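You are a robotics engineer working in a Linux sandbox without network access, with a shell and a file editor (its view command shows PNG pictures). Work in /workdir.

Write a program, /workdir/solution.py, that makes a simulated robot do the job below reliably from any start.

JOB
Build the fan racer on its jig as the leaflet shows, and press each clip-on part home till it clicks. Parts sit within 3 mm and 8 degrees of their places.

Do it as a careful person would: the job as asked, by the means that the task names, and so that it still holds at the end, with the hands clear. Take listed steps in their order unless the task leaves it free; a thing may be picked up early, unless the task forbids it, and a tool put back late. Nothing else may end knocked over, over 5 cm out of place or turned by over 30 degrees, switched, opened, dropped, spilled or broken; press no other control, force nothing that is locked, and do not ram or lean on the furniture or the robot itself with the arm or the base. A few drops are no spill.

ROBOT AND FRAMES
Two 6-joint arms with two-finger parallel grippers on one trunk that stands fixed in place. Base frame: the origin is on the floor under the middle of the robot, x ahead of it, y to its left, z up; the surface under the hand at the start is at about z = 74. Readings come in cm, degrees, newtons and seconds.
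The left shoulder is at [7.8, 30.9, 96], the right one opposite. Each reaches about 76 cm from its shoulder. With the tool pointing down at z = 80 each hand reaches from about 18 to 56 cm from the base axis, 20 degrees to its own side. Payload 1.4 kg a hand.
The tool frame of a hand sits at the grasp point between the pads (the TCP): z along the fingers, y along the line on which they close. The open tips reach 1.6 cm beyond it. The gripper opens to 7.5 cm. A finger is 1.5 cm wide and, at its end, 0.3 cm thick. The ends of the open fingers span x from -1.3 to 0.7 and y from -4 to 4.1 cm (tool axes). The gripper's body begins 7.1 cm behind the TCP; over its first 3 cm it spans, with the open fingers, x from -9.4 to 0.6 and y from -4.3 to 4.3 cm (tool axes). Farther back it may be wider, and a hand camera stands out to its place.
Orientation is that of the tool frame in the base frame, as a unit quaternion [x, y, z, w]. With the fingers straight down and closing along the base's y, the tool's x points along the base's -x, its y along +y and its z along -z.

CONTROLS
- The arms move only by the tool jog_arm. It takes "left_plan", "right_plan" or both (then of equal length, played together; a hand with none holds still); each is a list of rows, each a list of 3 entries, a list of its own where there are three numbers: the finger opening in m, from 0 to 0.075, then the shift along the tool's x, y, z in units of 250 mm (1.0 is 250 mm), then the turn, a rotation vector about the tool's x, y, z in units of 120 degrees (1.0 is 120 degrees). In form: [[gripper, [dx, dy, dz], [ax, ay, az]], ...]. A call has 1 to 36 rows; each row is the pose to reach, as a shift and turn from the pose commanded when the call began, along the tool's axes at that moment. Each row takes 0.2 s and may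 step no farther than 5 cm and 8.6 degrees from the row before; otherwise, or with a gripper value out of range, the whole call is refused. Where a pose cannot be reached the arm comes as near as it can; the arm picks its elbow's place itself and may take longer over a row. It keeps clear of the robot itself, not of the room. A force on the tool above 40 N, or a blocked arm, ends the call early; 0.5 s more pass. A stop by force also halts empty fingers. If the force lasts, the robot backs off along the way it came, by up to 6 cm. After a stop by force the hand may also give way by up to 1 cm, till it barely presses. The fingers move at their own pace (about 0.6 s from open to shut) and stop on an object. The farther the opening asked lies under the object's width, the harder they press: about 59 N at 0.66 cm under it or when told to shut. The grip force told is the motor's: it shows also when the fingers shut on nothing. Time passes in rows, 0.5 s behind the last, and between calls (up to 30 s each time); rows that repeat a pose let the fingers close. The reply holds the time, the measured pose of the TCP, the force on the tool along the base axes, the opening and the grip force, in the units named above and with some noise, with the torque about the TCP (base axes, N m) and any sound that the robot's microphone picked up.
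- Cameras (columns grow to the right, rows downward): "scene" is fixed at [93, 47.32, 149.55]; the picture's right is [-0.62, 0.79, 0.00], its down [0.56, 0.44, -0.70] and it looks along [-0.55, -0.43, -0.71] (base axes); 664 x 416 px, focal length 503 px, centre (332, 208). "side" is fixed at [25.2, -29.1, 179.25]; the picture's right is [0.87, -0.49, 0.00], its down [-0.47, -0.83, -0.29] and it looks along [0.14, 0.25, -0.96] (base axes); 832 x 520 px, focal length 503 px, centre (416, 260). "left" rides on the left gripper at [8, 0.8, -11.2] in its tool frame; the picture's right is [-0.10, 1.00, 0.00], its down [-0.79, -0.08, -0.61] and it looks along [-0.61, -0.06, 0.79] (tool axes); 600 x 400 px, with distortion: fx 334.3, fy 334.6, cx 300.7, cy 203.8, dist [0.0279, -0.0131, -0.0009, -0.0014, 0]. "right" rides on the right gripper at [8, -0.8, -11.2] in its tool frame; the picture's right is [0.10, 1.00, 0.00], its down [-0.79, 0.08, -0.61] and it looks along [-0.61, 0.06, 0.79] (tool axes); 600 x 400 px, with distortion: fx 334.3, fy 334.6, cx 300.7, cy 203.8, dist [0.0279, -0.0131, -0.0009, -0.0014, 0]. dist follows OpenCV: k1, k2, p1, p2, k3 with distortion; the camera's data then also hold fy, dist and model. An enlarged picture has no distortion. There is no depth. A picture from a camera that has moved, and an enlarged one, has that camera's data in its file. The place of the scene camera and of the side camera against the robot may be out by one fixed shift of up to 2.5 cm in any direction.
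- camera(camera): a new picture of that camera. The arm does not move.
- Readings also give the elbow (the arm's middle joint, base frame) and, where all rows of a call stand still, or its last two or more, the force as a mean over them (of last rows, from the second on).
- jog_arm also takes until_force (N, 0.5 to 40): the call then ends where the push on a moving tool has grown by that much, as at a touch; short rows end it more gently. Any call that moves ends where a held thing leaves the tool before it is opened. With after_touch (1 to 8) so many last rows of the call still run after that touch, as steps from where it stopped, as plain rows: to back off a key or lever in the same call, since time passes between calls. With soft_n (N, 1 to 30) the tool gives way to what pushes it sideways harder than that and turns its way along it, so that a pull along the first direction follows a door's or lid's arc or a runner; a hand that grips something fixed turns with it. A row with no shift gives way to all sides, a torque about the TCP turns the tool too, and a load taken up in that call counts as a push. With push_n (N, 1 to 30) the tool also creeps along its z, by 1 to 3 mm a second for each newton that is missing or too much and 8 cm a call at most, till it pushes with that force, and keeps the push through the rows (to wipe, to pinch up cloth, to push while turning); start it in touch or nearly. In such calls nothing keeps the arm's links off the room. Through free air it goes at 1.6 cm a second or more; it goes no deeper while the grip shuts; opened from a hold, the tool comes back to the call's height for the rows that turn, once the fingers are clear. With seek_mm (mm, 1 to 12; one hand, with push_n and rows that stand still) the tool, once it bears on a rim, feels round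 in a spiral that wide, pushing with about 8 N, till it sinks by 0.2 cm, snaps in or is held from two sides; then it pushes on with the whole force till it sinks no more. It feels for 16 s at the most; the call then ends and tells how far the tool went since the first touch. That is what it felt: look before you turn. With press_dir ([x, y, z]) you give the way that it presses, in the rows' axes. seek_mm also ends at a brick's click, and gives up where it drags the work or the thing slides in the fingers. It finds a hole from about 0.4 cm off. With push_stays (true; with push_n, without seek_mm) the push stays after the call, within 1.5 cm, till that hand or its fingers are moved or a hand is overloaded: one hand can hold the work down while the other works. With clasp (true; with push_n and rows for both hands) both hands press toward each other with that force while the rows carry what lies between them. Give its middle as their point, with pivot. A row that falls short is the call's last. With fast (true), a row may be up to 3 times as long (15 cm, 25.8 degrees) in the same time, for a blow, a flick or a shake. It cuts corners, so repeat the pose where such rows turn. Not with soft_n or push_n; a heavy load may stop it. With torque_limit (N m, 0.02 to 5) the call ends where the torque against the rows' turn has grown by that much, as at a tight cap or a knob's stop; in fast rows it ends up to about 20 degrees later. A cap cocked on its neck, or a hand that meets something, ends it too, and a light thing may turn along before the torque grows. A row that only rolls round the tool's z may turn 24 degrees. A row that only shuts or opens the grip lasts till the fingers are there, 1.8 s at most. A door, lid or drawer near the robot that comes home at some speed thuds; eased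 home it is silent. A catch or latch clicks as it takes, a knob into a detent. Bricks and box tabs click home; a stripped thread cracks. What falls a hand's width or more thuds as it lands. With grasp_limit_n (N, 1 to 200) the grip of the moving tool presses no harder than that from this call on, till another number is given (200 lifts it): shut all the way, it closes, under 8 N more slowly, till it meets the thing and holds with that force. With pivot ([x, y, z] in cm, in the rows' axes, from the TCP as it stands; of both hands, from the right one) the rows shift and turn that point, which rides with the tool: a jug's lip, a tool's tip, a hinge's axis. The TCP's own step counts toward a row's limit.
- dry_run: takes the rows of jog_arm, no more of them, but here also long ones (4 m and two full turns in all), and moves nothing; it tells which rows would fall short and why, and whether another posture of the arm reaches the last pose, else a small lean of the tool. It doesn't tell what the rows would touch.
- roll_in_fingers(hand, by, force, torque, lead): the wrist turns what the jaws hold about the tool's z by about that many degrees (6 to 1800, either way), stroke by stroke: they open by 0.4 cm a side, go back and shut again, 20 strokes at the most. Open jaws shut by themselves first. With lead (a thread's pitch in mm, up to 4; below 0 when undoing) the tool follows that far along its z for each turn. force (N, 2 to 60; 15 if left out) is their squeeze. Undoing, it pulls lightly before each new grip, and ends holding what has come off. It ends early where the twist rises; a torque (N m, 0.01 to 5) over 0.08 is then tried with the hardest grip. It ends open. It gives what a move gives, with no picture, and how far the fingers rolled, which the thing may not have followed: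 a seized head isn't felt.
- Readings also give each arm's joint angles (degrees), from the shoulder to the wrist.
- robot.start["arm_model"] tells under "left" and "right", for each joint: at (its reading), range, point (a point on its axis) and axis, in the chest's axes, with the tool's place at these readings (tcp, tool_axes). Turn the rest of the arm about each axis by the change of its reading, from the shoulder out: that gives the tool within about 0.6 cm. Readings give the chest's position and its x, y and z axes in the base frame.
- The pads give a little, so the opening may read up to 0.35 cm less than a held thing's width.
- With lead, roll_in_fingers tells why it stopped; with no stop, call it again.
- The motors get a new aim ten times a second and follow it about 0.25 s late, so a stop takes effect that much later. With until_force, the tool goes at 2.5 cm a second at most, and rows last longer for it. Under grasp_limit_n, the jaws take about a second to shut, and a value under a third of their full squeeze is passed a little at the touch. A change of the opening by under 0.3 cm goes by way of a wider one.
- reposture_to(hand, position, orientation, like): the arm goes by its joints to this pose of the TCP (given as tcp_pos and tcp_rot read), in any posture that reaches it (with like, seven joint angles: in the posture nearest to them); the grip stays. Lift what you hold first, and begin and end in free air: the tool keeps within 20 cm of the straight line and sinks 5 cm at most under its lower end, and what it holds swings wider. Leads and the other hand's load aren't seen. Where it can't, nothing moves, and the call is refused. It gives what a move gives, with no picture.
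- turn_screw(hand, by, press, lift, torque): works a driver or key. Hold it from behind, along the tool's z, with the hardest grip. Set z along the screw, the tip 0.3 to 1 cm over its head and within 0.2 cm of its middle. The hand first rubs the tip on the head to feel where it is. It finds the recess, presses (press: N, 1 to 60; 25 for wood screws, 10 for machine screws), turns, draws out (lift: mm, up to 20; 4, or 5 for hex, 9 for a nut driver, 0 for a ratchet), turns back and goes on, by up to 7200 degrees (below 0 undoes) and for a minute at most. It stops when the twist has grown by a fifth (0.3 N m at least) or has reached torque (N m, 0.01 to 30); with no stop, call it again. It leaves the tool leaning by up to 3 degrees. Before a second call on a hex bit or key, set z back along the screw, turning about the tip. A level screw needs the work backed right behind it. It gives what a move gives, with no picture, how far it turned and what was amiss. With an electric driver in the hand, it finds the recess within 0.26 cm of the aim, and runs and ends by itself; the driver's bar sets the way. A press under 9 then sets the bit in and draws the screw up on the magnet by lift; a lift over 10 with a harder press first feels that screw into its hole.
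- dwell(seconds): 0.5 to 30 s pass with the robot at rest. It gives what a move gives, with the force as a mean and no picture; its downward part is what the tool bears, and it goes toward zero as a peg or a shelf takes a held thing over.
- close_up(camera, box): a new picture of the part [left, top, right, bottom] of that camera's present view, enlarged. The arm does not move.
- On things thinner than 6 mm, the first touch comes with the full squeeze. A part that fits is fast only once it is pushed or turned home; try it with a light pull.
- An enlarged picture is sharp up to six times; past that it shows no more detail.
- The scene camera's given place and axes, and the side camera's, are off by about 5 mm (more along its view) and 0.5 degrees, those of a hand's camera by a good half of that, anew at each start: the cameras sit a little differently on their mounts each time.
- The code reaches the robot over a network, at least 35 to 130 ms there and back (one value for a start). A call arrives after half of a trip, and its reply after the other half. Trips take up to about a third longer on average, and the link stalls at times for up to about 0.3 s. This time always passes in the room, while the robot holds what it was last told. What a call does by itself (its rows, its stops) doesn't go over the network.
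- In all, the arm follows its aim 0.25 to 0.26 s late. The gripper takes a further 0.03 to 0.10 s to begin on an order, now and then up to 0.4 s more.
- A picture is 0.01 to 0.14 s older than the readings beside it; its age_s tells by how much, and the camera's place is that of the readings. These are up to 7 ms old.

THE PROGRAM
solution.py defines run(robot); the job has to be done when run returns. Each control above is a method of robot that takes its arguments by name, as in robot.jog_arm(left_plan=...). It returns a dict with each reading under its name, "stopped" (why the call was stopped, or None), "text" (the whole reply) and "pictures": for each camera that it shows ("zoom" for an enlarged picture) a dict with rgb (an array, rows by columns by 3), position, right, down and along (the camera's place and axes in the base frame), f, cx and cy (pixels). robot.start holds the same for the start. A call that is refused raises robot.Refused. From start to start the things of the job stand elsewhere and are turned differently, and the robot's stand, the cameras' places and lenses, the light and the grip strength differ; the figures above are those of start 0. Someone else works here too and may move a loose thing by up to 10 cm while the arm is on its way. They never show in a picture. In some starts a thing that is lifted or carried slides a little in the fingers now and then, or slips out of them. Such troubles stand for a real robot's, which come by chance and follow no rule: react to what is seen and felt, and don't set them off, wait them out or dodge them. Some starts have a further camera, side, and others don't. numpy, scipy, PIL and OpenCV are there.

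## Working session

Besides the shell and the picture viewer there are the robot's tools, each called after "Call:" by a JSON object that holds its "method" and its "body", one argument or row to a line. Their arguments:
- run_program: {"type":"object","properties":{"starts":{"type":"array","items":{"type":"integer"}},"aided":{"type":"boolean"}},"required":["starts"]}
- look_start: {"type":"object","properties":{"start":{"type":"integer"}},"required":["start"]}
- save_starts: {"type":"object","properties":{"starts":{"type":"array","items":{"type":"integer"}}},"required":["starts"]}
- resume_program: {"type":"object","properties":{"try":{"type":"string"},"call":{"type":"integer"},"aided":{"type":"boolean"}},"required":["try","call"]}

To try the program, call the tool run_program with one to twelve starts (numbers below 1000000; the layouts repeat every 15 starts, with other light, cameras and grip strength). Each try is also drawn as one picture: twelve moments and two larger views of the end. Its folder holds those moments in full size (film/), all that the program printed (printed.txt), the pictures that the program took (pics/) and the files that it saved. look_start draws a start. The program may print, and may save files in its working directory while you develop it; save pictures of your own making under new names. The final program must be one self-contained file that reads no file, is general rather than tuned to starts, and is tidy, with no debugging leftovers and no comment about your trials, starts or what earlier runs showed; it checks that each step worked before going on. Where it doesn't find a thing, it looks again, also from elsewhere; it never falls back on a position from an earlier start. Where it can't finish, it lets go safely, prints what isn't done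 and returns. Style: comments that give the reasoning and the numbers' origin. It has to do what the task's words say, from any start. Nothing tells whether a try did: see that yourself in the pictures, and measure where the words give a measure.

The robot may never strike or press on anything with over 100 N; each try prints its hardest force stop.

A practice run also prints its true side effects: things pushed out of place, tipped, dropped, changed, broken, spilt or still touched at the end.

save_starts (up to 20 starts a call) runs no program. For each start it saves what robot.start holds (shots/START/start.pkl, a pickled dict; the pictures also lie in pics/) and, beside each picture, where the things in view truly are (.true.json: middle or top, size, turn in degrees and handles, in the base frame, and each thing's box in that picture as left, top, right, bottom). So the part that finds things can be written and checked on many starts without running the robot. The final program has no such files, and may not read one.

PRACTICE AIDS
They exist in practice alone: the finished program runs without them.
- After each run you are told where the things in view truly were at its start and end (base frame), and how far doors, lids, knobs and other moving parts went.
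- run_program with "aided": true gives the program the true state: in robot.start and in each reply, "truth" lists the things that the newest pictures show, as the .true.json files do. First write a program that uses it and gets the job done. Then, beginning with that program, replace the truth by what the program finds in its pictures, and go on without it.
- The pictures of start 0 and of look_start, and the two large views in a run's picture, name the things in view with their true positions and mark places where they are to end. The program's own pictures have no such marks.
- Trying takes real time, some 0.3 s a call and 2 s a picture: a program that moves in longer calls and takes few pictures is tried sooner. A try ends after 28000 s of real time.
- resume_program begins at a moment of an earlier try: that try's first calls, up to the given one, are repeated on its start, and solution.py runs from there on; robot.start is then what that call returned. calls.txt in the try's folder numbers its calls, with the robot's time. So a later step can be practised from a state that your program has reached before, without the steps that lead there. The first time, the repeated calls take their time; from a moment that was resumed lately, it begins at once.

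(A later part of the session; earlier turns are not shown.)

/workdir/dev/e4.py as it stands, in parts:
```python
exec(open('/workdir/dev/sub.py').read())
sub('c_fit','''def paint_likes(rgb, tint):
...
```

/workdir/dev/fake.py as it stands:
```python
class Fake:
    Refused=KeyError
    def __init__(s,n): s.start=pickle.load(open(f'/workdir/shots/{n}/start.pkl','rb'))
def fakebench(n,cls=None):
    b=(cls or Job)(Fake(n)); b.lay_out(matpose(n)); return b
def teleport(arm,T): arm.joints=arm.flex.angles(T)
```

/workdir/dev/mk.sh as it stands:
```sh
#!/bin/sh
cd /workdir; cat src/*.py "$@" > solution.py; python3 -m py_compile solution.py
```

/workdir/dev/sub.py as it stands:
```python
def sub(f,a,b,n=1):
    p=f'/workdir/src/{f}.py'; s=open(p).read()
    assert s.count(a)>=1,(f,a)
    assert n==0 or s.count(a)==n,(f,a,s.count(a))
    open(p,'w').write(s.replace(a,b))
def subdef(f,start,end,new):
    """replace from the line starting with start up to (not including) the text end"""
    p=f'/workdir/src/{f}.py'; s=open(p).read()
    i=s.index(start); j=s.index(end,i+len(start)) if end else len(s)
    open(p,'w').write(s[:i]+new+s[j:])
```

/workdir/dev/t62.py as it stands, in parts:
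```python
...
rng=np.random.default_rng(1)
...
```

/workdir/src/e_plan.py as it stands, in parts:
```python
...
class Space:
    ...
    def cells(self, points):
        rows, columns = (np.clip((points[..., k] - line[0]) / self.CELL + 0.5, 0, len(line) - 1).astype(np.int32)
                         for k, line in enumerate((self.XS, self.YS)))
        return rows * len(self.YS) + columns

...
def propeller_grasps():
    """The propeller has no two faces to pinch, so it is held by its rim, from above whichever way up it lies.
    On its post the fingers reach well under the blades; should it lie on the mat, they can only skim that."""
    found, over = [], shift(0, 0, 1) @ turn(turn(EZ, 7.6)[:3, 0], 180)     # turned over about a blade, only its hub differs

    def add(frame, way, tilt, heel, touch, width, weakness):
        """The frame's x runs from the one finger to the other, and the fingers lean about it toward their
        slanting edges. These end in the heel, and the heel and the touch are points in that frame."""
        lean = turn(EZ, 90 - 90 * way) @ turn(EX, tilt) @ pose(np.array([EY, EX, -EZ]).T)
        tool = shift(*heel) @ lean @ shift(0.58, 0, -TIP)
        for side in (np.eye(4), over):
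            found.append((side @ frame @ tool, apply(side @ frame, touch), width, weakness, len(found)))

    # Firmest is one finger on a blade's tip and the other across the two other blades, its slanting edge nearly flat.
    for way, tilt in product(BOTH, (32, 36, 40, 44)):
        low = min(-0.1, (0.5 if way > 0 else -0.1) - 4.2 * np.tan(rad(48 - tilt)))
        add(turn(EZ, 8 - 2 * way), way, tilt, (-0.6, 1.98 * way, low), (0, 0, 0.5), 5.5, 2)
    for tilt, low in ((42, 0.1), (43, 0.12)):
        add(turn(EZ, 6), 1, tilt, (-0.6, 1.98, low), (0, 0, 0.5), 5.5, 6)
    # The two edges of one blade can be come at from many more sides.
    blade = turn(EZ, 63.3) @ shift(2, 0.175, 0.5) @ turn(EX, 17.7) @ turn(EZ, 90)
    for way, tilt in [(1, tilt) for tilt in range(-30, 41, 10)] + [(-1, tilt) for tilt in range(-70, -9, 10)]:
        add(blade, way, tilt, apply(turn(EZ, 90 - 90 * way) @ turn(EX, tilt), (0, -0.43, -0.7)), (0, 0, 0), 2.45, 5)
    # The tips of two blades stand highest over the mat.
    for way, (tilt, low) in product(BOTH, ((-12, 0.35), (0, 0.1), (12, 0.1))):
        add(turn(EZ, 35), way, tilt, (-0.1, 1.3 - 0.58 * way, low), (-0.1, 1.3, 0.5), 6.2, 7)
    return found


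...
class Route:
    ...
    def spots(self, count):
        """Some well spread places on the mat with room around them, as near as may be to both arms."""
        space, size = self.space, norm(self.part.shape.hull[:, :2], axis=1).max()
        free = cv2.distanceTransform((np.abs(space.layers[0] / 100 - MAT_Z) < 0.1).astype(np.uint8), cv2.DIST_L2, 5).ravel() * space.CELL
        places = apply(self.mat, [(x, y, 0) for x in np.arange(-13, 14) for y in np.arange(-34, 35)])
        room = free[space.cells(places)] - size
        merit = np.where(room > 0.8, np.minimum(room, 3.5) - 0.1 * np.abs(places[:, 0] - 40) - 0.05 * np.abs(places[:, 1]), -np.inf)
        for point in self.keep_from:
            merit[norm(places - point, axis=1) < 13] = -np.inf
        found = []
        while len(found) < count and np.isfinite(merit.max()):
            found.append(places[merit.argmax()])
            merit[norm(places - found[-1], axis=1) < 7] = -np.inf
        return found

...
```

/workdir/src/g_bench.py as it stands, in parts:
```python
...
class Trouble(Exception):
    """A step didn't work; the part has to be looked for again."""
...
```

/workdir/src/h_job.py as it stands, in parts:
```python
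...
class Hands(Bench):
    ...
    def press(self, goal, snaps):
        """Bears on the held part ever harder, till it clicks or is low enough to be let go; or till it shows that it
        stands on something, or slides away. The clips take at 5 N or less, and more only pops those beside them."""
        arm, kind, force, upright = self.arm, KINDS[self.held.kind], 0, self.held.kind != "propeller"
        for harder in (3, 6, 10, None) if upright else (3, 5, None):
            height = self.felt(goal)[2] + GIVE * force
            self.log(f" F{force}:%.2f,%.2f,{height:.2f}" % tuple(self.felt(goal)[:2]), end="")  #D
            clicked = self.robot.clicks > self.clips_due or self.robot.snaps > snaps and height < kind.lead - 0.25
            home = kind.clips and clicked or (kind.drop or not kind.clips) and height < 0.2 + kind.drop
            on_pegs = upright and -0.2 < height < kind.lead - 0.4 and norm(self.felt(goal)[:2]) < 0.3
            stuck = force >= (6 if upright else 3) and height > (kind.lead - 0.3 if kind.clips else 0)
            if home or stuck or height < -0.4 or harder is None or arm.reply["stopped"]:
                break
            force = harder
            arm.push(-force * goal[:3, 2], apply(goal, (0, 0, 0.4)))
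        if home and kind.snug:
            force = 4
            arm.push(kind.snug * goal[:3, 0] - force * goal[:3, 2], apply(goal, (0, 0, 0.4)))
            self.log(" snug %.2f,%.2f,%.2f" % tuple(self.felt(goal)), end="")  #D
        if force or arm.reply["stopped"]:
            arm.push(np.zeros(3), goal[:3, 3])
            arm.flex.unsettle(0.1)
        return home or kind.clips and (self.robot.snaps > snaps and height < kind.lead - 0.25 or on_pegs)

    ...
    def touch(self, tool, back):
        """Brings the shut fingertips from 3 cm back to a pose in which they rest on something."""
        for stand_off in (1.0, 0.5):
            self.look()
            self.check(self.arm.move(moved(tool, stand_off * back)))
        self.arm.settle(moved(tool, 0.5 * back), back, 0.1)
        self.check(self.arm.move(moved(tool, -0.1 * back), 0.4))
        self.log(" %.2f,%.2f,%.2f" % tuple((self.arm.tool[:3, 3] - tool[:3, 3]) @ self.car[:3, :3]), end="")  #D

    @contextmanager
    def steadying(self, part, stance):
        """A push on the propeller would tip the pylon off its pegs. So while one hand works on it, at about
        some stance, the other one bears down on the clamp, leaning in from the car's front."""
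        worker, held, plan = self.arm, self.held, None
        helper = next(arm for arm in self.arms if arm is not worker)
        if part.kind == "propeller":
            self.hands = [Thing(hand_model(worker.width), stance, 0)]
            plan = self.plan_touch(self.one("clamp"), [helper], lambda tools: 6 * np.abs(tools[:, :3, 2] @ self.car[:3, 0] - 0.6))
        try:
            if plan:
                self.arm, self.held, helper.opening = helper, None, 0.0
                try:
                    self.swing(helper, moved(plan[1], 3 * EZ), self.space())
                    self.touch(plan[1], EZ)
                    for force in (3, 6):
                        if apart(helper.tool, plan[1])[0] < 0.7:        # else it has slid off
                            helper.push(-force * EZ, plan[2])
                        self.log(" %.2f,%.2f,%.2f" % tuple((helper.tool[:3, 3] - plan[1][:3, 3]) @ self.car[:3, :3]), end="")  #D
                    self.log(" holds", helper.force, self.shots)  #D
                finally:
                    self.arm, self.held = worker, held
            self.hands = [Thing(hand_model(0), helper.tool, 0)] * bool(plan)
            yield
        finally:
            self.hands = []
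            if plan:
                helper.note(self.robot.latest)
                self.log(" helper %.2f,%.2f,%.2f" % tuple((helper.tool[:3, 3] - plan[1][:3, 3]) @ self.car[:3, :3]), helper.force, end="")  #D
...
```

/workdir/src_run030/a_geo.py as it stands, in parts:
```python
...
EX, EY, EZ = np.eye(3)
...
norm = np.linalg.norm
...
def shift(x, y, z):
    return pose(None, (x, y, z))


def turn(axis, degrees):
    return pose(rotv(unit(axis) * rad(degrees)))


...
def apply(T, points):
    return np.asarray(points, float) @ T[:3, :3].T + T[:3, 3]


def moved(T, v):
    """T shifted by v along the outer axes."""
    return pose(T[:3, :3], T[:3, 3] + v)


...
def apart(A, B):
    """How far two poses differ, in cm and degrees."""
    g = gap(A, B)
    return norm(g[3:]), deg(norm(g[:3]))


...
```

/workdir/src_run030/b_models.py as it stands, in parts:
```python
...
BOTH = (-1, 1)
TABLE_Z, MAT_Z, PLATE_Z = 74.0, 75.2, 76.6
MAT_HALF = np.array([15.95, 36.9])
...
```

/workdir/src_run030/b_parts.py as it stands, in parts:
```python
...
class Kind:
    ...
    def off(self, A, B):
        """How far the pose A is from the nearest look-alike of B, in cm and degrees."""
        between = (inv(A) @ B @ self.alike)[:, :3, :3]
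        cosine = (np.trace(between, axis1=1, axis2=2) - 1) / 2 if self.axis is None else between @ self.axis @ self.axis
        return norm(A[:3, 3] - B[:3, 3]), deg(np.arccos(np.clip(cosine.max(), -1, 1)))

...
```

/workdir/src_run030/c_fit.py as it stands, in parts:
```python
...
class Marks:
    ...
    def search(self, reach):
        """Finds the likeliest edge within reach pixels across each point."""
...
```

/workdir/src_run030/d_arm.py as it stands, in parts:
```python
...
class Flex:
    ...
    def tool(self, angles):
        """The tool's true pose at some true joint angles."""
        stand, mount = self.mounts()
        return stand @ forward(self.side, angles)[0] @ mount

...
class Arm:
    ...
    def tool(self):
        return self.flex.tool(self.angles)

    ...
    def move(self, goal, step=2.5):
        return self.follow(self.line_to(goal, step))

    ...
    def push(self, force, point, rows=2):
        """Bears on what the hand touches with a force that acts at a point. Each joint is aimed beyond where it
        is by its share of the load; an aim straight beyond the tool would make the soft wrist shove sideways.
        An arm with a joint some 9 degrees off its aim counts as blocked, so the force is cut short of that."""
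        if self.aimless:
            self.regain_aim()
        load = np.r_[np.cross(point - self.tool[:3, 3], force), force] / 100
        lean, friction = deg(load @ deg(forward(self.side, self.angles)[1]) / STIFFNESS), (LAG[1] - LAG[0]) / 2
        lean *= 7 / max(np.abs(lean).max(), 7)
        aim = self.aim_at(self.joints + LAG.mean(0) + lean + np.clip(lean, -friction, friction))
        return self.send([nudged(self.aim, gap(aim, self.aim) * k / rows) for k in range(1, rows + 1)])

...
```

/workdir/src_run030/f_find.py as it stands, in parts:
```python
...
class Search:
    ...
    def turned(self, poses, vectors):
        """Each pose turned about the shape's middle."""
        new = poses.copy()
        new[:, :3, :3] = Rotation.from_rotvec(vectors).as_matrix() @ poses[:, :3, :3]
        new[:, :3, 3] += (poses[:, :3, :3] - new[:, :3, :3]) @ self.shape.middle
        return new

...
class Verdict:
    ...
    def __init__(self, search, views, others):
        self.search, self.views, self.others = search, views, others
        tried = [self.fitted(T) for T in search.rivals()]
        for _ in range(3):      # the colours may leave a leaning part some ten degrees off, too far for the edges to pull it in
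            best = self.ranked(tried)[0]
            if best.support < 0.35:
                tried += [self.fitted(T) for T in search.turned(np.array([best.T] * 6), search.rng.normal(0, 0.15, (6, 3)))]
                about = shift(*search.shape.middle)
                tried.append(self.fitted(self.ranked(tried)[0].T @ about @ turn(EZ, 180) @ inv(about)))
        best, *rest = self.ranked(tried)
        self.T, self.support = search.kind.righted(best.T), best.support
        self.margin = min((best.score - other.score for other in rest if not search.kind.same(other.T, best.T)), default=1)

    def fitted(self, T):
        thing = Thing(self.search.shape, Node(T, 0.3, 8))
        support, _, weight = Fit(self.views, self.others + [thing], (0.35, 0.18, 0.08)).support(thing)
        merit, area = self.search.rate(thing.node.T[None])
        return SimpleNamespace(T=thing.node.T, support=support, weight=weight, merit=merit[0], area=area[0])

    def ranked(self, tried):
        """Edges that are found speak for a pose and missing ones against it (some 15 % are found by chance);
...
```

```bash
cd /workdir && grep -n "STEP 13" -A60 runs/031_start4/log.txt | cut -c1-330 | head -60; cat dev/t62.py dev/setup.py
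```

```text
26:STEP 13 propeller t=362 cpu=34
27-MODE B onpost True
28- inspect propeller 2 views sup 0.68 margin 0.15 at [  0.8 -30.8   1.5] tilt 0 58
29- aside guard
30- inspect guard 2 views sup 0.66 margin 0.24 at [ -0.5 -22.    4.2] tilt 0 60
31- take right cost 11.2 w 1.18/3.5 weak 1.3 tilt 6 [0.69 0.02 0] [0.70 0.04 0] g1.15/22 g1.12/51 off 0.10 sup 0.72 in hand -2.1,-0.0,-0.4° -0.00,0.21,-0.13 63
32- h0.90 open +1.21 jump 0.05,0.00,0.21 set down at [ -7. -12.   0.] tilt 0 sup 0.73 0.0,-0.1,0.1° -0.13,0.11,-0.00 65
33-MODE B onpost True
34- askew [36, 53, 59, 60, 58, 55, 55, 62, 65, 65, 82, 63, 62]
35- take right cost 47.6 w 5.50/7.5 weak 22.0 tilt 36 [0.64 0.01 0] [0.61 0.02 0] g5.47/13 g5.4/49 off 0.09 sup 0.54 in hand 0.0,-0.2,-0.1° -0.02,0.15,0.02 68
36- grasp 10 toolz in part [-0.06  0.58 -0.81]
37- h0.71 open +1.05 jump 0.05,0.07,0.06 set down at [-11.  15.   1.] tilt 0 sup 0.70 -0.3,0.7,-0.0° -0.10,-0.03,-0.78 70
38-MODE B onpost False
39- inspect propeller 2 views sup 0.65 margin 1.00 at [-11.5  15.2   0.5] tilt 0 72
40- askew [62, 78, 99, 77, 99, 73, 82, 66, 99, 83, 99, 89, 89]
41- take left cost 74.0 w 6.20/7.5 weak 3.0 tilt 0 [0.74 0.02 0] [0.75 0.02 0] g6.12/7 g6.05/47 off 0.11 sup 0.70 in hand 0.0,-0.1,-0.4° 0.08,-0.14,0.04 75
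42- grasp 58 toolz in part [ 0.  0. -1.]
43- h0.74 open +0.73 jump 0.08,-0.19,-0.05 set down at [-8. 30.  0.] tilt 0 sup 0.73 -0.0,-0.1,-0.0° -0.25,0.24,-0.01 77
44-MODE B onpost False
45- askew [62, 78, 99, 77, 99, 82, 82, 69, 99, 83, 99, 89, 89]
46- take left cost 74.0 w 6.20/7.5 weak 3.0 tilt 0 [0.72 0.01 0] [0.73 0.08 0] g6.08/11 g6.05/48 off 0.15 sup 0.67 in hand -0.3,0.0,1.2° 0.07,-0.13,0.03 80
47- grasp 58 toolz in part [ 0.  0. -1.]
48- h0.73 open +0.73 jump 0.06,-0.26,-0.06 set down at [-8. 30.  0.] tilt 0 sup 0.73 0.0,-0.1,-0.1° -0.29,0.17,-0.02 82
49-MODE B onpost False
50- askew [62, 78, 99, 77, 99, 82, 82, 69, 99, 83, 99, 89, 89]
51- take left cost 74.0 w 6.20/7.5 weak 3.0 tilt 0 [0.73 0.02 0] [0.73 0.09 0] g6.08/14 g6.01/48 off 0.18 sup 0.67 in hand 0.2,-0.6,2.4° 0.04,-0.12,0.04 85
52- grasp 58 toolz in part [ 0.  0. -1.]
53- h0.72 open +0.75 jump -0.06,-0.30,-0.01 set down at [-8. 30.  0.] tilt 0 sup 0.70 -0.2,0.1,0.2° -0.33,0.09,-0.02 87
54-MODE B onpost False
55- askew [62, 78, 99, 77, 99, 82, 82, 90, 99, 83, 99, 89, 89]
56- take left cost 74.0 w 6.20/7.5 weak 3.0 tilt 0 [0.69 0.00 0] [0.70 0.01 0] g6.08/18 g6.05/48 off 0.08 sup 0.67 in hand -0.4,0.1,-0.1° -0.01,-0.01,-0.03 90
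57- grasp 58 toolz in part [ 0.  0. -1.]
58- h0.74 open +0.73 jump 0.03,-0.10,0.04 set down at [-8. 30.  0.] tilt 0 sup 0.74 0.0,-0.1,-0.5° -0.22,0.21,-0.01 92
59-MODE B onpost False
60- askew [62, 78, 99, 77, 99, 82, 82, 69, 99, 83, 99, 89, 89]
61- take left cost 74.0 w 6.20/7.5 weak 3.0 tilt 0 [0.72 0.00 0] [0.73 0.09 0] g6.12/6 g6.05/47 off 0.10 sup 0.67 in hand -0.0,-0.3,0.3° -0.01,-0.03,0.03 95
62- grasp 58 toolz in part [ 0.  0. -1.]
63- h0.74 open +0.73 jump 0.08,-0.26,-0.08 set down at [-8. 30.  0.] tilt 0 sup 0.72 -0.0,-0.1,-0.3° -0.26,0.20,-0.02 97
64-MODE B onpost False
65- askew [62, 78, 99, 77, 99, 82, 82, 69, 99, 83, 99, 89, 89]
66- take left cost 74.0 w 6.20/7.5 weak 3.0 tilt 0 [0.72 0.01 0] [0.73 0.08 0] g6.08/14 g6.05/48 off 0.06 sup 0.68 in hand 0.2,-0.3,1.1° -0.02,-0.02,-0.01 100
67- grasp 58 toolz in part [ 0.  0. -1.]
68- h0.73 open +0.73 jump -0.01,0.02,0.00 set down at [-8. 30.  0.] tilt 0 sup 0.71 -0.0,-0.1,-0.1° -0.32,0.29,-0.01 102
69-MODE B onpost False
70- inspect propeller 2 views sup 0.61 margin 0.13 at [-8.6 30.6  0.5] tilt 0 104
71- askew [62, 77, 99, 77, 99, 82, 82, 69, 99, 83, 99, 87, 87]
72- take left cost 74.0 w 6.20/7.5 weak 3.0 tilt 0 [0.72 0.05 1] [0.74 0.06 1] g6.12/6 g6.05/49 off 0.14 sup 0.68 in hand 0.1,-0.2,-0.5° -0.04,0.01,0.04 107
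73- grasp 58 toolz in part [ 0.  0. -1.]
74- h0.73 open +0.73 jump 0.09,-0.20,-0.02 set down at [-8. 30.  0.] tilt 0 sup 0.73 -0.0,-0.1,-0.5° -0.28,0.30,-0.02 109
75-MODE B onpost False
76- inspect propeller 2 views sup 0.62 margin 0.13 at [-8.6 30.7  0.5] tilt 0 111
77- askew [62, 77, 99, 77, 99, 82, 82, 67, 99, 83, 99, 87, 89]
78- take left cost 74.0 w 6.20/7.5 weak 3.0 tilt 0 [0.72 0.05 1] [0.73 0.06 1] g6.08/10 g6.05/47 off 0.10 sup 0.67 in hand -0.1,-0.2,0.9° 0.04,-0.09,0.04 114
79- grasp 58 toolz in part [ 0.  0. -1.]
80- h0.73 open +0.73 jump 0.10,-0.31,-0.05 set down at [-8. 30.  0.] tilt 0 sup 0.72 -0.1,-0.1,-0.1° -0.33,0.24,-0.02 116
81-MODE B onpost False
82- inspect propeller 2 views sup 0.61 margin 0.13 at [-8.6 30.6  0.5] tilt 0 118
83- askew [62, 77, 99, 77, 99, 82, 82, 69, 99, 83, 99, 87, 87]
84- take left cost 74.0 w 6.20/7.5 weak 3.0 tilt 0 [0.72 0.05 1] [0.73 0.06 1] g6.12/7 g6.05/50 off 0.16 sup 0.67 in hand -0.2,-0.0,0.4° 0.11,-0.19,0.04 121
85- grasp 58 toolz in part [ 0.  0. -1.]
exec(open('dev/setup.py').read())
import time
rng=np.random.default_rng(1)
for n in range(24):
    s=n%15; b=scene(s,13); p=b.one('propeller'); b.parts=[q for q in b.parts if q.kind not in('guard','fin')]
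    xy=(rng.uniform(-10,8),rng.uniform(-34,-19)); T=b.mat@shift(*xy,0)@turn(EZ,rng.uniform(0,360))
    if n%3==2: T=T@shift(0,0,1)@turn(EX,180)
    p.node=Node(T)
    if b.ground().clearance(apply(T,p.shape.hull),0)<-.05: continue
    t=time.time(); r=b.route(p,b.seat(13)); c,a,k=r.start
    S=r.first_stance if np.isfinite(c) else np.eye(4); g=r.goal(a,r.grasps.tool[k],k) if np.isfinite(c) else None
    print(s,T[:2,3].round(),'up' if T[2,2]>0 else 'DOWN','%.1f'%c,a.side,k,'w %.1f'%r.grasps.width[k],'direct',r.direct,'take %.1f'%r.hardship,a.flex.angles(S).round(),g and (g[1],(g[0]@r.grasps.tool[k])[:3,2].round(1),round(g[0][2,2],1)),'%.1fs'%(time.time()-t))
b=scene(6,14); a=b.arms[0]; a.joints=np.array([-55,15,154,-7,72,-64.]); b.arm=a
for goal in (moved(tool_axes(30,10),(29,44,101)),moved(tool_axes(0,6),(36,21,86))):
    w=b.way_to(a,goal,b.space()); print(own_room('left',w).round(1)); print(w[:5].round())
exec(open('dev/lib.py').read()); exec(open('dev/fake.py').read())
W={**pickle.load(open('dev/founda.pkl','rb')),**pickle.load(open('dev/foundb.pkl','rb'))}
Bench.log=staticmethod(lambda *a,**k:None)
import os
def G(kind,_c={}):
    f=f'/tmp/grasps_{kind}.pkl'
    if kind not in _c:
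        if not os.path.exists(f): pickle.dump(Grasps(kind).__dict__,open(f,'wb'))
        g=Grasps.__new__(Grasps); g.__dict__=pickle.load(open(f,'rb')); _c[kind]=g
    return _c[kind]
def scene(s,upto=0,dx=0,dy=0):
    b=fakebench(s); b.grasps_of=G; M0=b.mat; D=shift(dx,dy,0); b.lay_out(D@M0); M=b.mat
    b.leaflet=M@W[s][0] if s in W else M@shift(21,0,-1.2); g=b.ground()
    for t in truths(s):
        k=kindof(t['name']); T=D@tpose(t,M0)
        if t['tilt'] and k not in('motor','propeller'): T=moved(T,-g.clearance(apply(T,SHAPES[k].hull),0)*EZ)
        b.parts.append(Part(k,KINDS[k].righted(T))); b.parts[-1].sure=True
    for step in range(upto):
        p=next(p for p in b.parts if p.kind==STEPS[step][0] and p.step is None); p.node,p.step=Node(b.seat(step)),step
    return b
```

```bash
cd /workdir && sed -n 1,58p src/b_models.py; grep -h "HOME" runs/030_*/log.txt runs/031_*/log.txt | grep -E "F5|carxy" | grep -o "F0.*" | cut -c1-200
```

```text
# ---------------------------------------------------------------------------------------------
# Models
# ---------------------------------------------------------------------------------------------
# Each paint's usual tone in the pictures (log red/green, log blue/green, log brightness), and how much
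# each of the three varies with light and shade.
PAINTS = dict(
    MAT=((-0.23, -0.19, 4.32), (0.05, 0.04, 0.35)), WOOD=((0.17, -0.29, 4.86), (0.07, 0.09, 0.4)),
    BOARD=((0.25, -0.38, 4.1), (0.07, 0.07, 0.6)), WHITE=((0.05, -0.08, 5.05), (0.05, 0.05, 0.4)),
    LABEL=((0.08, -0.16, 5.1), (0.05, 0.05, 0.4)), COPPER=((0.54, -0.46, 4.3), (0.1, 0.1, 0.4)),
    BRASS=((0.2, -0.45, 4.5), (0.07, 0.12, 0.4)), BLACK=((0.0, -0.04, 3.7), (0.07, 0.06, 0.55)),
    BLUE=((-0.41, 0.38, 4.45), (0.12, 0.07, 0.45)), ORANGE=((0.65, -0.73, 4.3), (0.1, 0.18, 0.45)),
    RED=((0.99, -0.15, 4.15), (0.17, 0.08, 0.5)), YELLOW=((0.2, -1.12, 4.7), (0.05, 0.22, 0.35)),
    PINK=((0.48, 0.07, 4.9), (0.1, 0.05, 0.35)), STEEL=((-0.02, -0.04, 4.65), (0.07, 0.06, 0.45)),
    CHROME=((-0.2, -0.2, 4.05), (0.18, 0.1, 0.5)), PRINT=((-0.22, 0.18, 4.55), (0.24, 0.19, 0.5)),
    HOLE=((0.9, -0.2, 3.2), (0.3, 0.2, 0.4)), HIDDEN=((0.03, -0.07, 3.8), (0.07, 0.07, 0.55)),
    ROOM=((0.05, -0.08, 4.6), (0.25, 0.25, 0.9)))
(MAT, WOOD, BOARD, WHITE, LABEL, COPPER, BRASS, BLACK, BLUE, ORANGE, RED, YELLOW, PINK, STEEL, CHROME, PRINT,
 HOLE, HIDDEN, ROOM) = range(len(PAINTS))
TONES, PLAY = np.array(list(PAINTS.values())).swapaxes(0, 1)

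# All sizes below were measured by fitting these shapes to close views of the kit. A part's frame is the
# one it has on the car: x toward the rear, z up, the origin in the middle of its underside.
BOTH = (-1, 1)
TABLE_Z, MAT_Z, PLATE_Z = 74.0, 75.2, 76.6
MAT_HALF = np.array([15.95, 36.9])
AXLES = (-9.0, 2.0)
WHEEL, MOTOR_RADIUS, GUARD_MIDDLE = 1.86, 1.38, 4.39


def peg(x, y, paint=WHITE, z=0.0, tall=0.8):
    return lathe([(z, 0.245), (z + tall - 0.18, 0.245), (z + tall, 0.12)], 2, (x, y, 0), paint, 12)


def wall(inner, out, thick, tall, axis, span, paint, lip=0.17, slope=0.23):
    """An upright wall whose inner top edge is chamfered; out is 1 or -1, tall its two heights."""
    foot, top = tall
    section = ((0, foot), (thick, foot), (thick, top), (thick - lip, top), (0, top - slope))
    return prism([(inner + out * u, z) for u, z in section], axis, span, paint)


def mat_model():
    """The mat on the table, with its label and the kit's wooden holders. The origin is the middle of its top."""
    xs, ys = np.outer(MAT_HALF, BOTH)
    pieces = [box(xs, ys, (-0.03, 0), MAT), box(xs, ys, (-1.2, -0.03), BOARD, trust=0),
              box((-15.54, -13.55), (-7.45, 7.45), (-0.02, 0.005), LABEL),
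              box((-19, 62), (-62, 62), (-3, -1.2), WOOD, trust=0),
              lathe([(0, 0.42), (1.0, 0.42)], 2, (0.5, -30.47, 0), BOARD, 10, trust=0),
              *(box((x - 0.22, x + 0.22), (-31.85, -28.75), (0, 0.4), BOARD, trust=0) for x in (8.8, 11.2)),
              *(lathe([(0, 0.25), (0.8, 0.25)], 2, (-9.95, y, 0), BOARD, 8, trust=0) for y in (-27.45, -28.5))]
    return pieces + [box((4.74, 12.3), (y - 0.21, y + 0.21), (0, 0.37), BOARD, trust=0.5) for y in (21.21, 23.73, 29.74, 32.28)]


def chassis_model():
    """The chassis on its jig. The origin is the middle of the plate's top."""
    pieces = [slab(13.42, 2.41, 0.53, (-0.58, 0), WHITE, 0.04), box((-14, 14), (-2.4, 2.4), (-1.4, -0.58), BOARD, trust=0.3)]
    pieces += [peg(x, 0) for x in (4.6, 6.6, 11.5, 12.55)]
    for s in BOTH:
F0:-0.03,-0.03,0.29 F3:-0.02,0.06,0.29 <snap jog_arm t=1394.0> F5:-0.02,0.10,0.25 HOME 178
F0:0.08,-0.07,0.17 <snap jog_arm t=752.2> F3:0.01,-0.02,0.11 carxy [-0.19  4.34] HOME 102
F0:-0.01,-0.14,0.13 carxy [0.02 4.41] HOME 82
F0:0.02,-0.09,0.23 carxy [0.04 4.37] HOME 101
```

```bash
cd /workdir && cat > /tmp/e.py <<'EOF'
exec(open('/workdir/dev/sub.py').read())
subdef('f_find','        for _ in range(3):      # the colours may leave','        best, *rest = self.ranked(tried)','''        for again in range(3):      # the colours may leave a leaning part some ten degrees off, too far for the edges to pull it in
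            best = self.ranked(tried)[0]
            if best.support < 0.35:
                tried += [self.fitted(T) for T in search.turned(np.array([best.T] * 6), search.rng.normal(0, 0.15, (6, 3)))]
            if best.support < 0.35 or not again:        # a pylon's two ends differ by 4 mm of wall, which no colour tells
                tried.append(self.fitted(self.ranked(tried)[0].T @ turn(EZ, 180)))
''')
sub('e_plan','''    for tilt, low in ((42, 0.1), (43, 0.12)):
        add(turn(EZ, 6), 1, tilt, (-0.6, 1.98, low), (0, 0, 0.5), 5.5, 6)
''','')
sub('e_plan','''    blade = turn(EZ, 63.3) @ shift(2, 0.175, 0.5) @ turn(EX, 17.7) @ turn(EZ, 90)
    for way, tilt in [(1, tilt) for tilt in range(-30, 41, 10)] + [(-1, tilt) for tilt in range(-70, -9, 10)]:
        add(blade, way, tilt, apply(turn(EZ, 90 - 90 * way) @ turn(EX, tilt), (0, -0.43, -0.7)), (0, 0, 0), 2.45, 5)
''','''    for way, tilt in [(1, tilt) for tilt in range(-30, 41, 10)] + [(-1, tilt) for tilt in range(-70, -9, 10)]:
        for radius, weakness in ((2.0, 4.5), (2.35, 5.5)):
            blade = turn(EZ, 63.3) @ shift(radius, 0.175, 0.5) @ turn(EX, 17.7) @ turn(EZ, 90)
            add(blade, way, tilt, apply(turn(EZ, 90 - 90 * way) @ turn(EX, tilt), (0, -0.43, -0.7)), (0, 0, 0), 2.45, weakness)
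''')
sub('e_plan','''    # The tips of two blades stand highest over the mat.
    for way, (tilt, low) in product(BOTH, ((-12, 0.35), (0, 0.1), (12, 0.1))):
        add(turn(EZ, 35), way, tilt, (-0.1, 1.3 - 0.58 * way, low), (-0.1, 1.3, 0.5), 6.2, 7)
''','''    # The tips of two blades stand highest over the mat.
    for way, (tilt, low), deeper in product(BOTH, ((-12, 0.35), (0, 0.1), (12, 0.1)), (0, 0.35)):
        add(turn(EZ, 35), way, tilt, (-0.1, 1.3 - 0.58 * way, low - deeper), (-0.1, 1.3, 0.5), 6.2, 7 - 2 * deeper)
''')
subdef('e_plan','        """Some well spread places on the mat','        room = free[space.cells(places)] - size','''        """Some well spread places on the mat with room around them, as near as may be to both arms. The propeller
        goes with its hub just inside the mat's near or right rim, so that the fingers can get under a blade."""
        space, size = self.space, norm(self.part.shape.hull[:, :2], axis=1).max()
        places, low = list(product(np.arange(-13, 14), np.arange(-34, 35))), MAT_Z
        if self.part.kind == "propeller":
            near, right = 1.0 - MAT_HALF
            places, low = [(near, y) for y in np.arange(right, 0)] + [(x, right) for x in np.arange(near, 13)], TABLE_Z
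        bare = (space.layers[0] > 100 * low - 10) & (space.layers[0] < 100 * MAT_Z + 10)
        free = cv2.distanceTransform(bare.astype(np.uint8), cv2.DIST_L2, 5).ravel() * space.CELL
        places = apply(self.mat, np.pad(places, ((0, 0), (0, 1))))
''')
sub('h_job','if home or stuck or height < -0.4 or harder','if home or stuck or height < (-0.4 if upright else -0.1) or harder')
sub('h_job','''                    self.touch(plan[1], EZ)
                    for force in (3, 6):
                        if apart(helper.tool, plan[1])[0] < 0.7:        # else it has slid off
                            helper.push(-force * EZ, plan[2])
                        self.log(" %.2f,%.2f,%.2f" % tuple((helper.tool[:3, 3] - plan[1][:3, 3]) @ self.car[:3, :3]), end="")  #D
                    self.log(" holds", helper.force, self.shots)  #D
''','''                    if not any(self.bear_down(*plan[1:], force) for force in (6, 4.5, 3)):
                        raise Trouble("the clamp can't be held down")
                    self.log(" holds", helper.force, self.shots)  #D
''')
sub('h_job','''    @contextmanager
    def steadying''','''    def bear_down(self, tool, point, force):
        """Rests the shut fingertips on a point with a force, and tells whether they stay so. They may slide off,
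        and an arm whose wrist gives too far counts as blocked and backs off."""
        arm = self.arm
        self.touch(tool, EZ)
        for share in (0.5, 1):
            arm.push(-share * force * EZ, point)
            self.log(" %.2f,%.2f,%.2f" % tuple((arm.tool[:3, 3] - tool[:3, 3]) @ self.car[:3, :3]), end="")  #D
            if arm.reply["stopped"] or apart(arm.tool, tool)[0] > 0.8:
                arm.push(np.zeros(3), point)
                arm.move(moved(arm.tool, 2 * EZ), 1.0)
                return False
        return True

    @contextmanager
    def steadying''')
sub('d_arm','lean *= 7 / max(np.abs(lean).max(), 7)','lean *= 6.5 / max(np.abs(lean).max(), 6.5)')
EOF
python3 /tmp/e.py && cat dev/sub.py && rm -f /tmp/grasps_propeller.pkl && dev/mk.sh dev/dbg.py && cat dev/lib.py | head -20 && python3 dev/t62.py 2>&1 | head -30
```

```text
def sub(f,a,b,n=1):
    p=f'/workdir/src/{f}.py'; s=open(p).read()
    assert s.count(a)>=1,(f,a)
    assert n==0 or s.count(a)==n,(f,a,s.count(a))
    open(p,'w').write(s.replace(a,b))
def subdef(f,start,end,new):
    """replace from the line starting with start up to (not including) the text end"""
    p=f'/workdir/src/{f}.py'; s=open(p).read()
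    i=s.index(start); j=s.index(end,i+len(start)) if end else len(s)
    open(p,'w').write(s[:i]+new+s[j:])
import os
os.environ['OMP_NUM_THREADS']=os.environ['OPENBLAS_NUM_THREADS']='1'
import sys,pickle,json,glob
sys.path.insert(0,'/workdir/dev')
for f in sorted(glob.glob('/workdir/src/*.py')): exec(compile(open(f).read(),f,'exec'))
from dv import load
from mont import mont
np.set_printoptions(suppress=True,precision=3,linewidth=170)
def meas(r,side): return pose(Rotation.from_quat(r[side+'_tcp_rot']).as_matrix(),r[side+'_tcp_pos'])
def draw(view,fit,scale=1,flip=None,crop=None):
    im=np.clip(view.rgb[...,::-1],0,255).astype(np.uint8)
    if scale!=1: im=cv2.resize(im,None,fx=scale,fy=scale,interpolation=cv2.INTER_CUBIC)
    im=np.ascontiguousarray(im)
    for m in (fit.marks if fit else []):
        if m.view is view:
            px=view.pixels(apply(m.thing.node.T,m.points))*scale
            for p,a in zip(px,m.agreed):
                c=(0,255,0) if a>.4 else (0,255,255) if a>.1 else (0,0,255)
                cv2.circle(im,tuple(np.round((p-.5)*8).astype(int)),5 if scale<1.5 else 8,c,-1,cv2.LINE_AA,3)
    if crop is not None:
0 [ 50. -20.] up 22.1 right 84 w 6.2 direct True take 10.6 [ 2. 61. 63. 60. 11. 65.] (True, array([ 0.2,  1. , -0.1]), np.float64(0.0)) 0.1s
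2 [ 50. -28.] DOWN 40.2 right 89 w 6.2 direct False take 10.6 [ 3. 45. 90. 33.  1. -5.] (False, array([ 0.1,  0.2, -1. ]), np.float64(-1.0)) 0.3s
3 [ 46. -23.] up 21.9 right 84 w 6.2 direct True take 10.5 [ 22.  54.  77.  55. -10. -57.] (True, array([ 0.2,  1. , -0.1]), np.float64(0.0)) 0.1s
4 [ 41. -32.] up 75.2 right 88 w 6.2 direct False take 10.5 [ -3.  31. 115.  28. -11.  63.] (False, array([ 0.1,  0.2, -1. ]), np.float64(1.0)) 0.1s
5 [ 49. -27.] DOWN 43.1 right 93 w 6.2 direct False take 10.5 [  8.  49.  84.  47.  -0. -67.] (False, array([-0.,  0., -1.]), np.float64(-1.0)) 0.2s
6 [ 39. -40.] up 75.2 right 84 w 6.2 direct False take 10.5 [-30.  44.  98.  45.  10.  55.] (False, array([-0. ,  0.2, -1. ]), np.float64(1.0)) 0.1s
7 [ 46. -27.] up 21.9 right 84 w 6.2 direct True take 10.5 [  18.   38.  109.   31.  -12. -100.] (True, array([ 0.2,  1. , -0.1]), np.float64(0.0)) 0.1s
8 [ 53. -23.] DOWN 40.3 right 89 w 6.2 direct False take 10.6 [ 8. 51. 80. 38. -1.  4.] (False, array([ 0.1,  0.2, -1. ]), np.float64(-1.0)) 0.3s
9 [ 40. -37.] up 34.8 right 92 w 6.2 direct False take 10.5 [ -7.  36. 109.  36.   0. -61.] (False, array([ 0.,  0., -1.]), np.float64(1.0)) 0.1s
10 [ 50. -27.] up 21.4 right 84 w 6.2 direct True take 10.6 [ 16.  47.  91.  41. -12. -94.] (True, array([ 0.2,  1. , -0.1]), np.float64(0.0)) 0.1s
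11 [ 59. -35.] DOWN inf left 0 w 5.5 direct True take inf [-109.  160.   25. -186.    0.  109.] None 0.1s
12 [ 36. -21.] up 21.9 right 84 w 6.2 direct True take 10.5 [  0.  34. 116.  34.  11.  69.] (True, array([ 0.2,  1. , -0.1]), np.float64(0.0)) 0.1s
13 [ 37. -29.] up 34.9 right 76 w 6.2 direct False take 10.5 [  4.  25. 125.  25.  11. -67.] (False, array([ 0.2, -0.1, -1. ]), np.float64(1.0)) 0.1s
0 [ 50. -26.] up 21.9 right 84 w 6.2 direct True take 10.6 [-7. 54. 78. 51. 12. 76.] (True, array([ 0.2,  1. , -0.1]), np.float64(0.0)) 0.1s
1 [ 38. -27.] up 34.8 right 92 w 6.2 direct False take 10.5 [ 11.  31. 117.  32.   0. -60.] (False, array([ 0.,  0., -1.]), np.float64(1.0)) 0.1s
2 [ 50. -31.] DOWN 40.2 right 89 w 6.2 direct False take 10.6 [-1. 44. 93. 32. -4. 20.] (False, array([ 0.1,  0.2, -1. ]), np.float64(-1.0)) 0.3s
3 [ 49. -33.] up 22.0 right 84 w 6.2 direct True take 10.6 [  8.  56.  73.  56. -11. -65.] (True, array([ 0.2,  1. , -0.1]), np.float64(0.0)) 0.1s
4 [ 51. -31.] up 75.3 right 88 w 6.2 direct False take 10.6 [-1. 46. 88. 33. -1.  4.] (False, array([ 0.1,  0.2, -1. ]), np.float64(1.0)) 0.2s
5 [ 45. -29.] DOWN 43.1 right 93 w 6.2 direct False take 10.5 [-3. 42. 98. 40.  0. 75.] (False, array([-0.,  0., -1.]), np.float64(-1.0)) 0.3s
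6 [ 48. -31.] up 75.3 right 88 w 6.2 direct False take 10.5 [ -3.  43.  94.  35.   9. -49.] (False, array([ 0.1,  0.2, -1. ]), np.float64(1.0)) 0.1s
7 [ 44. -24.] up 21.8 right 84 w 6.2 direct True take 10.5 [-4. 49. 87. 50. 11. 61.] (True, array([ 0.2,  1. , -0.1]), np.float64(0.0)) 0.2s
8 [ 53. -32.] DOWN 40.3 right 89 w 6.2 direct False take 10.6 [-2. 50. 81. 37. -3. 14.] (False, array([ 0.1,  0.2, -1. ]), np.float64(-1.0)) 0.3s
[ 0.8  2.   3.3  4.5  5.7  6.8  8.4 10.   9.2  8.3  7.2  6.8]
[[-49.  14. 150.  -1.  67. -59.]
 [-43.  13. 146.   4.  62. -55.]
 [-36.  12. 141.  11.  56. -50.]
 [-29.  11. 137.  17.  50. -45.]
 [-22.   9. 132.  24.  44. -39.]]
[-0.1  0.1  0.4  0.9  1.5  2.2  3.1  4.   5.3  7.   8.8  9.7]
[[-52.  15. 151.  -3.  67. -60.]
```

```bash
cd /workdir && grep -h -o "<STOP[^>]*>" runs/0[23]*/log.txt | cut -c1-80 | sed -E 's/row [0-9]+/row N/' | sort | uniq -c; grep -n "blocked" runs/031_start11/calls.txt | head -3; ls runs/031_start11 | head; grep -n "589" runs/031_start11/calls.txt | cut -c1-600
```

```text
      1 <STOP stopped in row N (left hand): the arm was blocked (hand on something outsi
      1 <STOP stopped in row N (left hand): the held thing left the tool; the commanded
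      3 <STOP stopped in row N (right hand): the held thing left the tool; the commande
calls.txt
film
film.png
log.txt
pics
printed.txt
solution.py
w001_0.jpg
w002_0.jpg
w003_0.jpg
424:424 589.4 s jog_arm
589:589 787.4 s jog_arm
```

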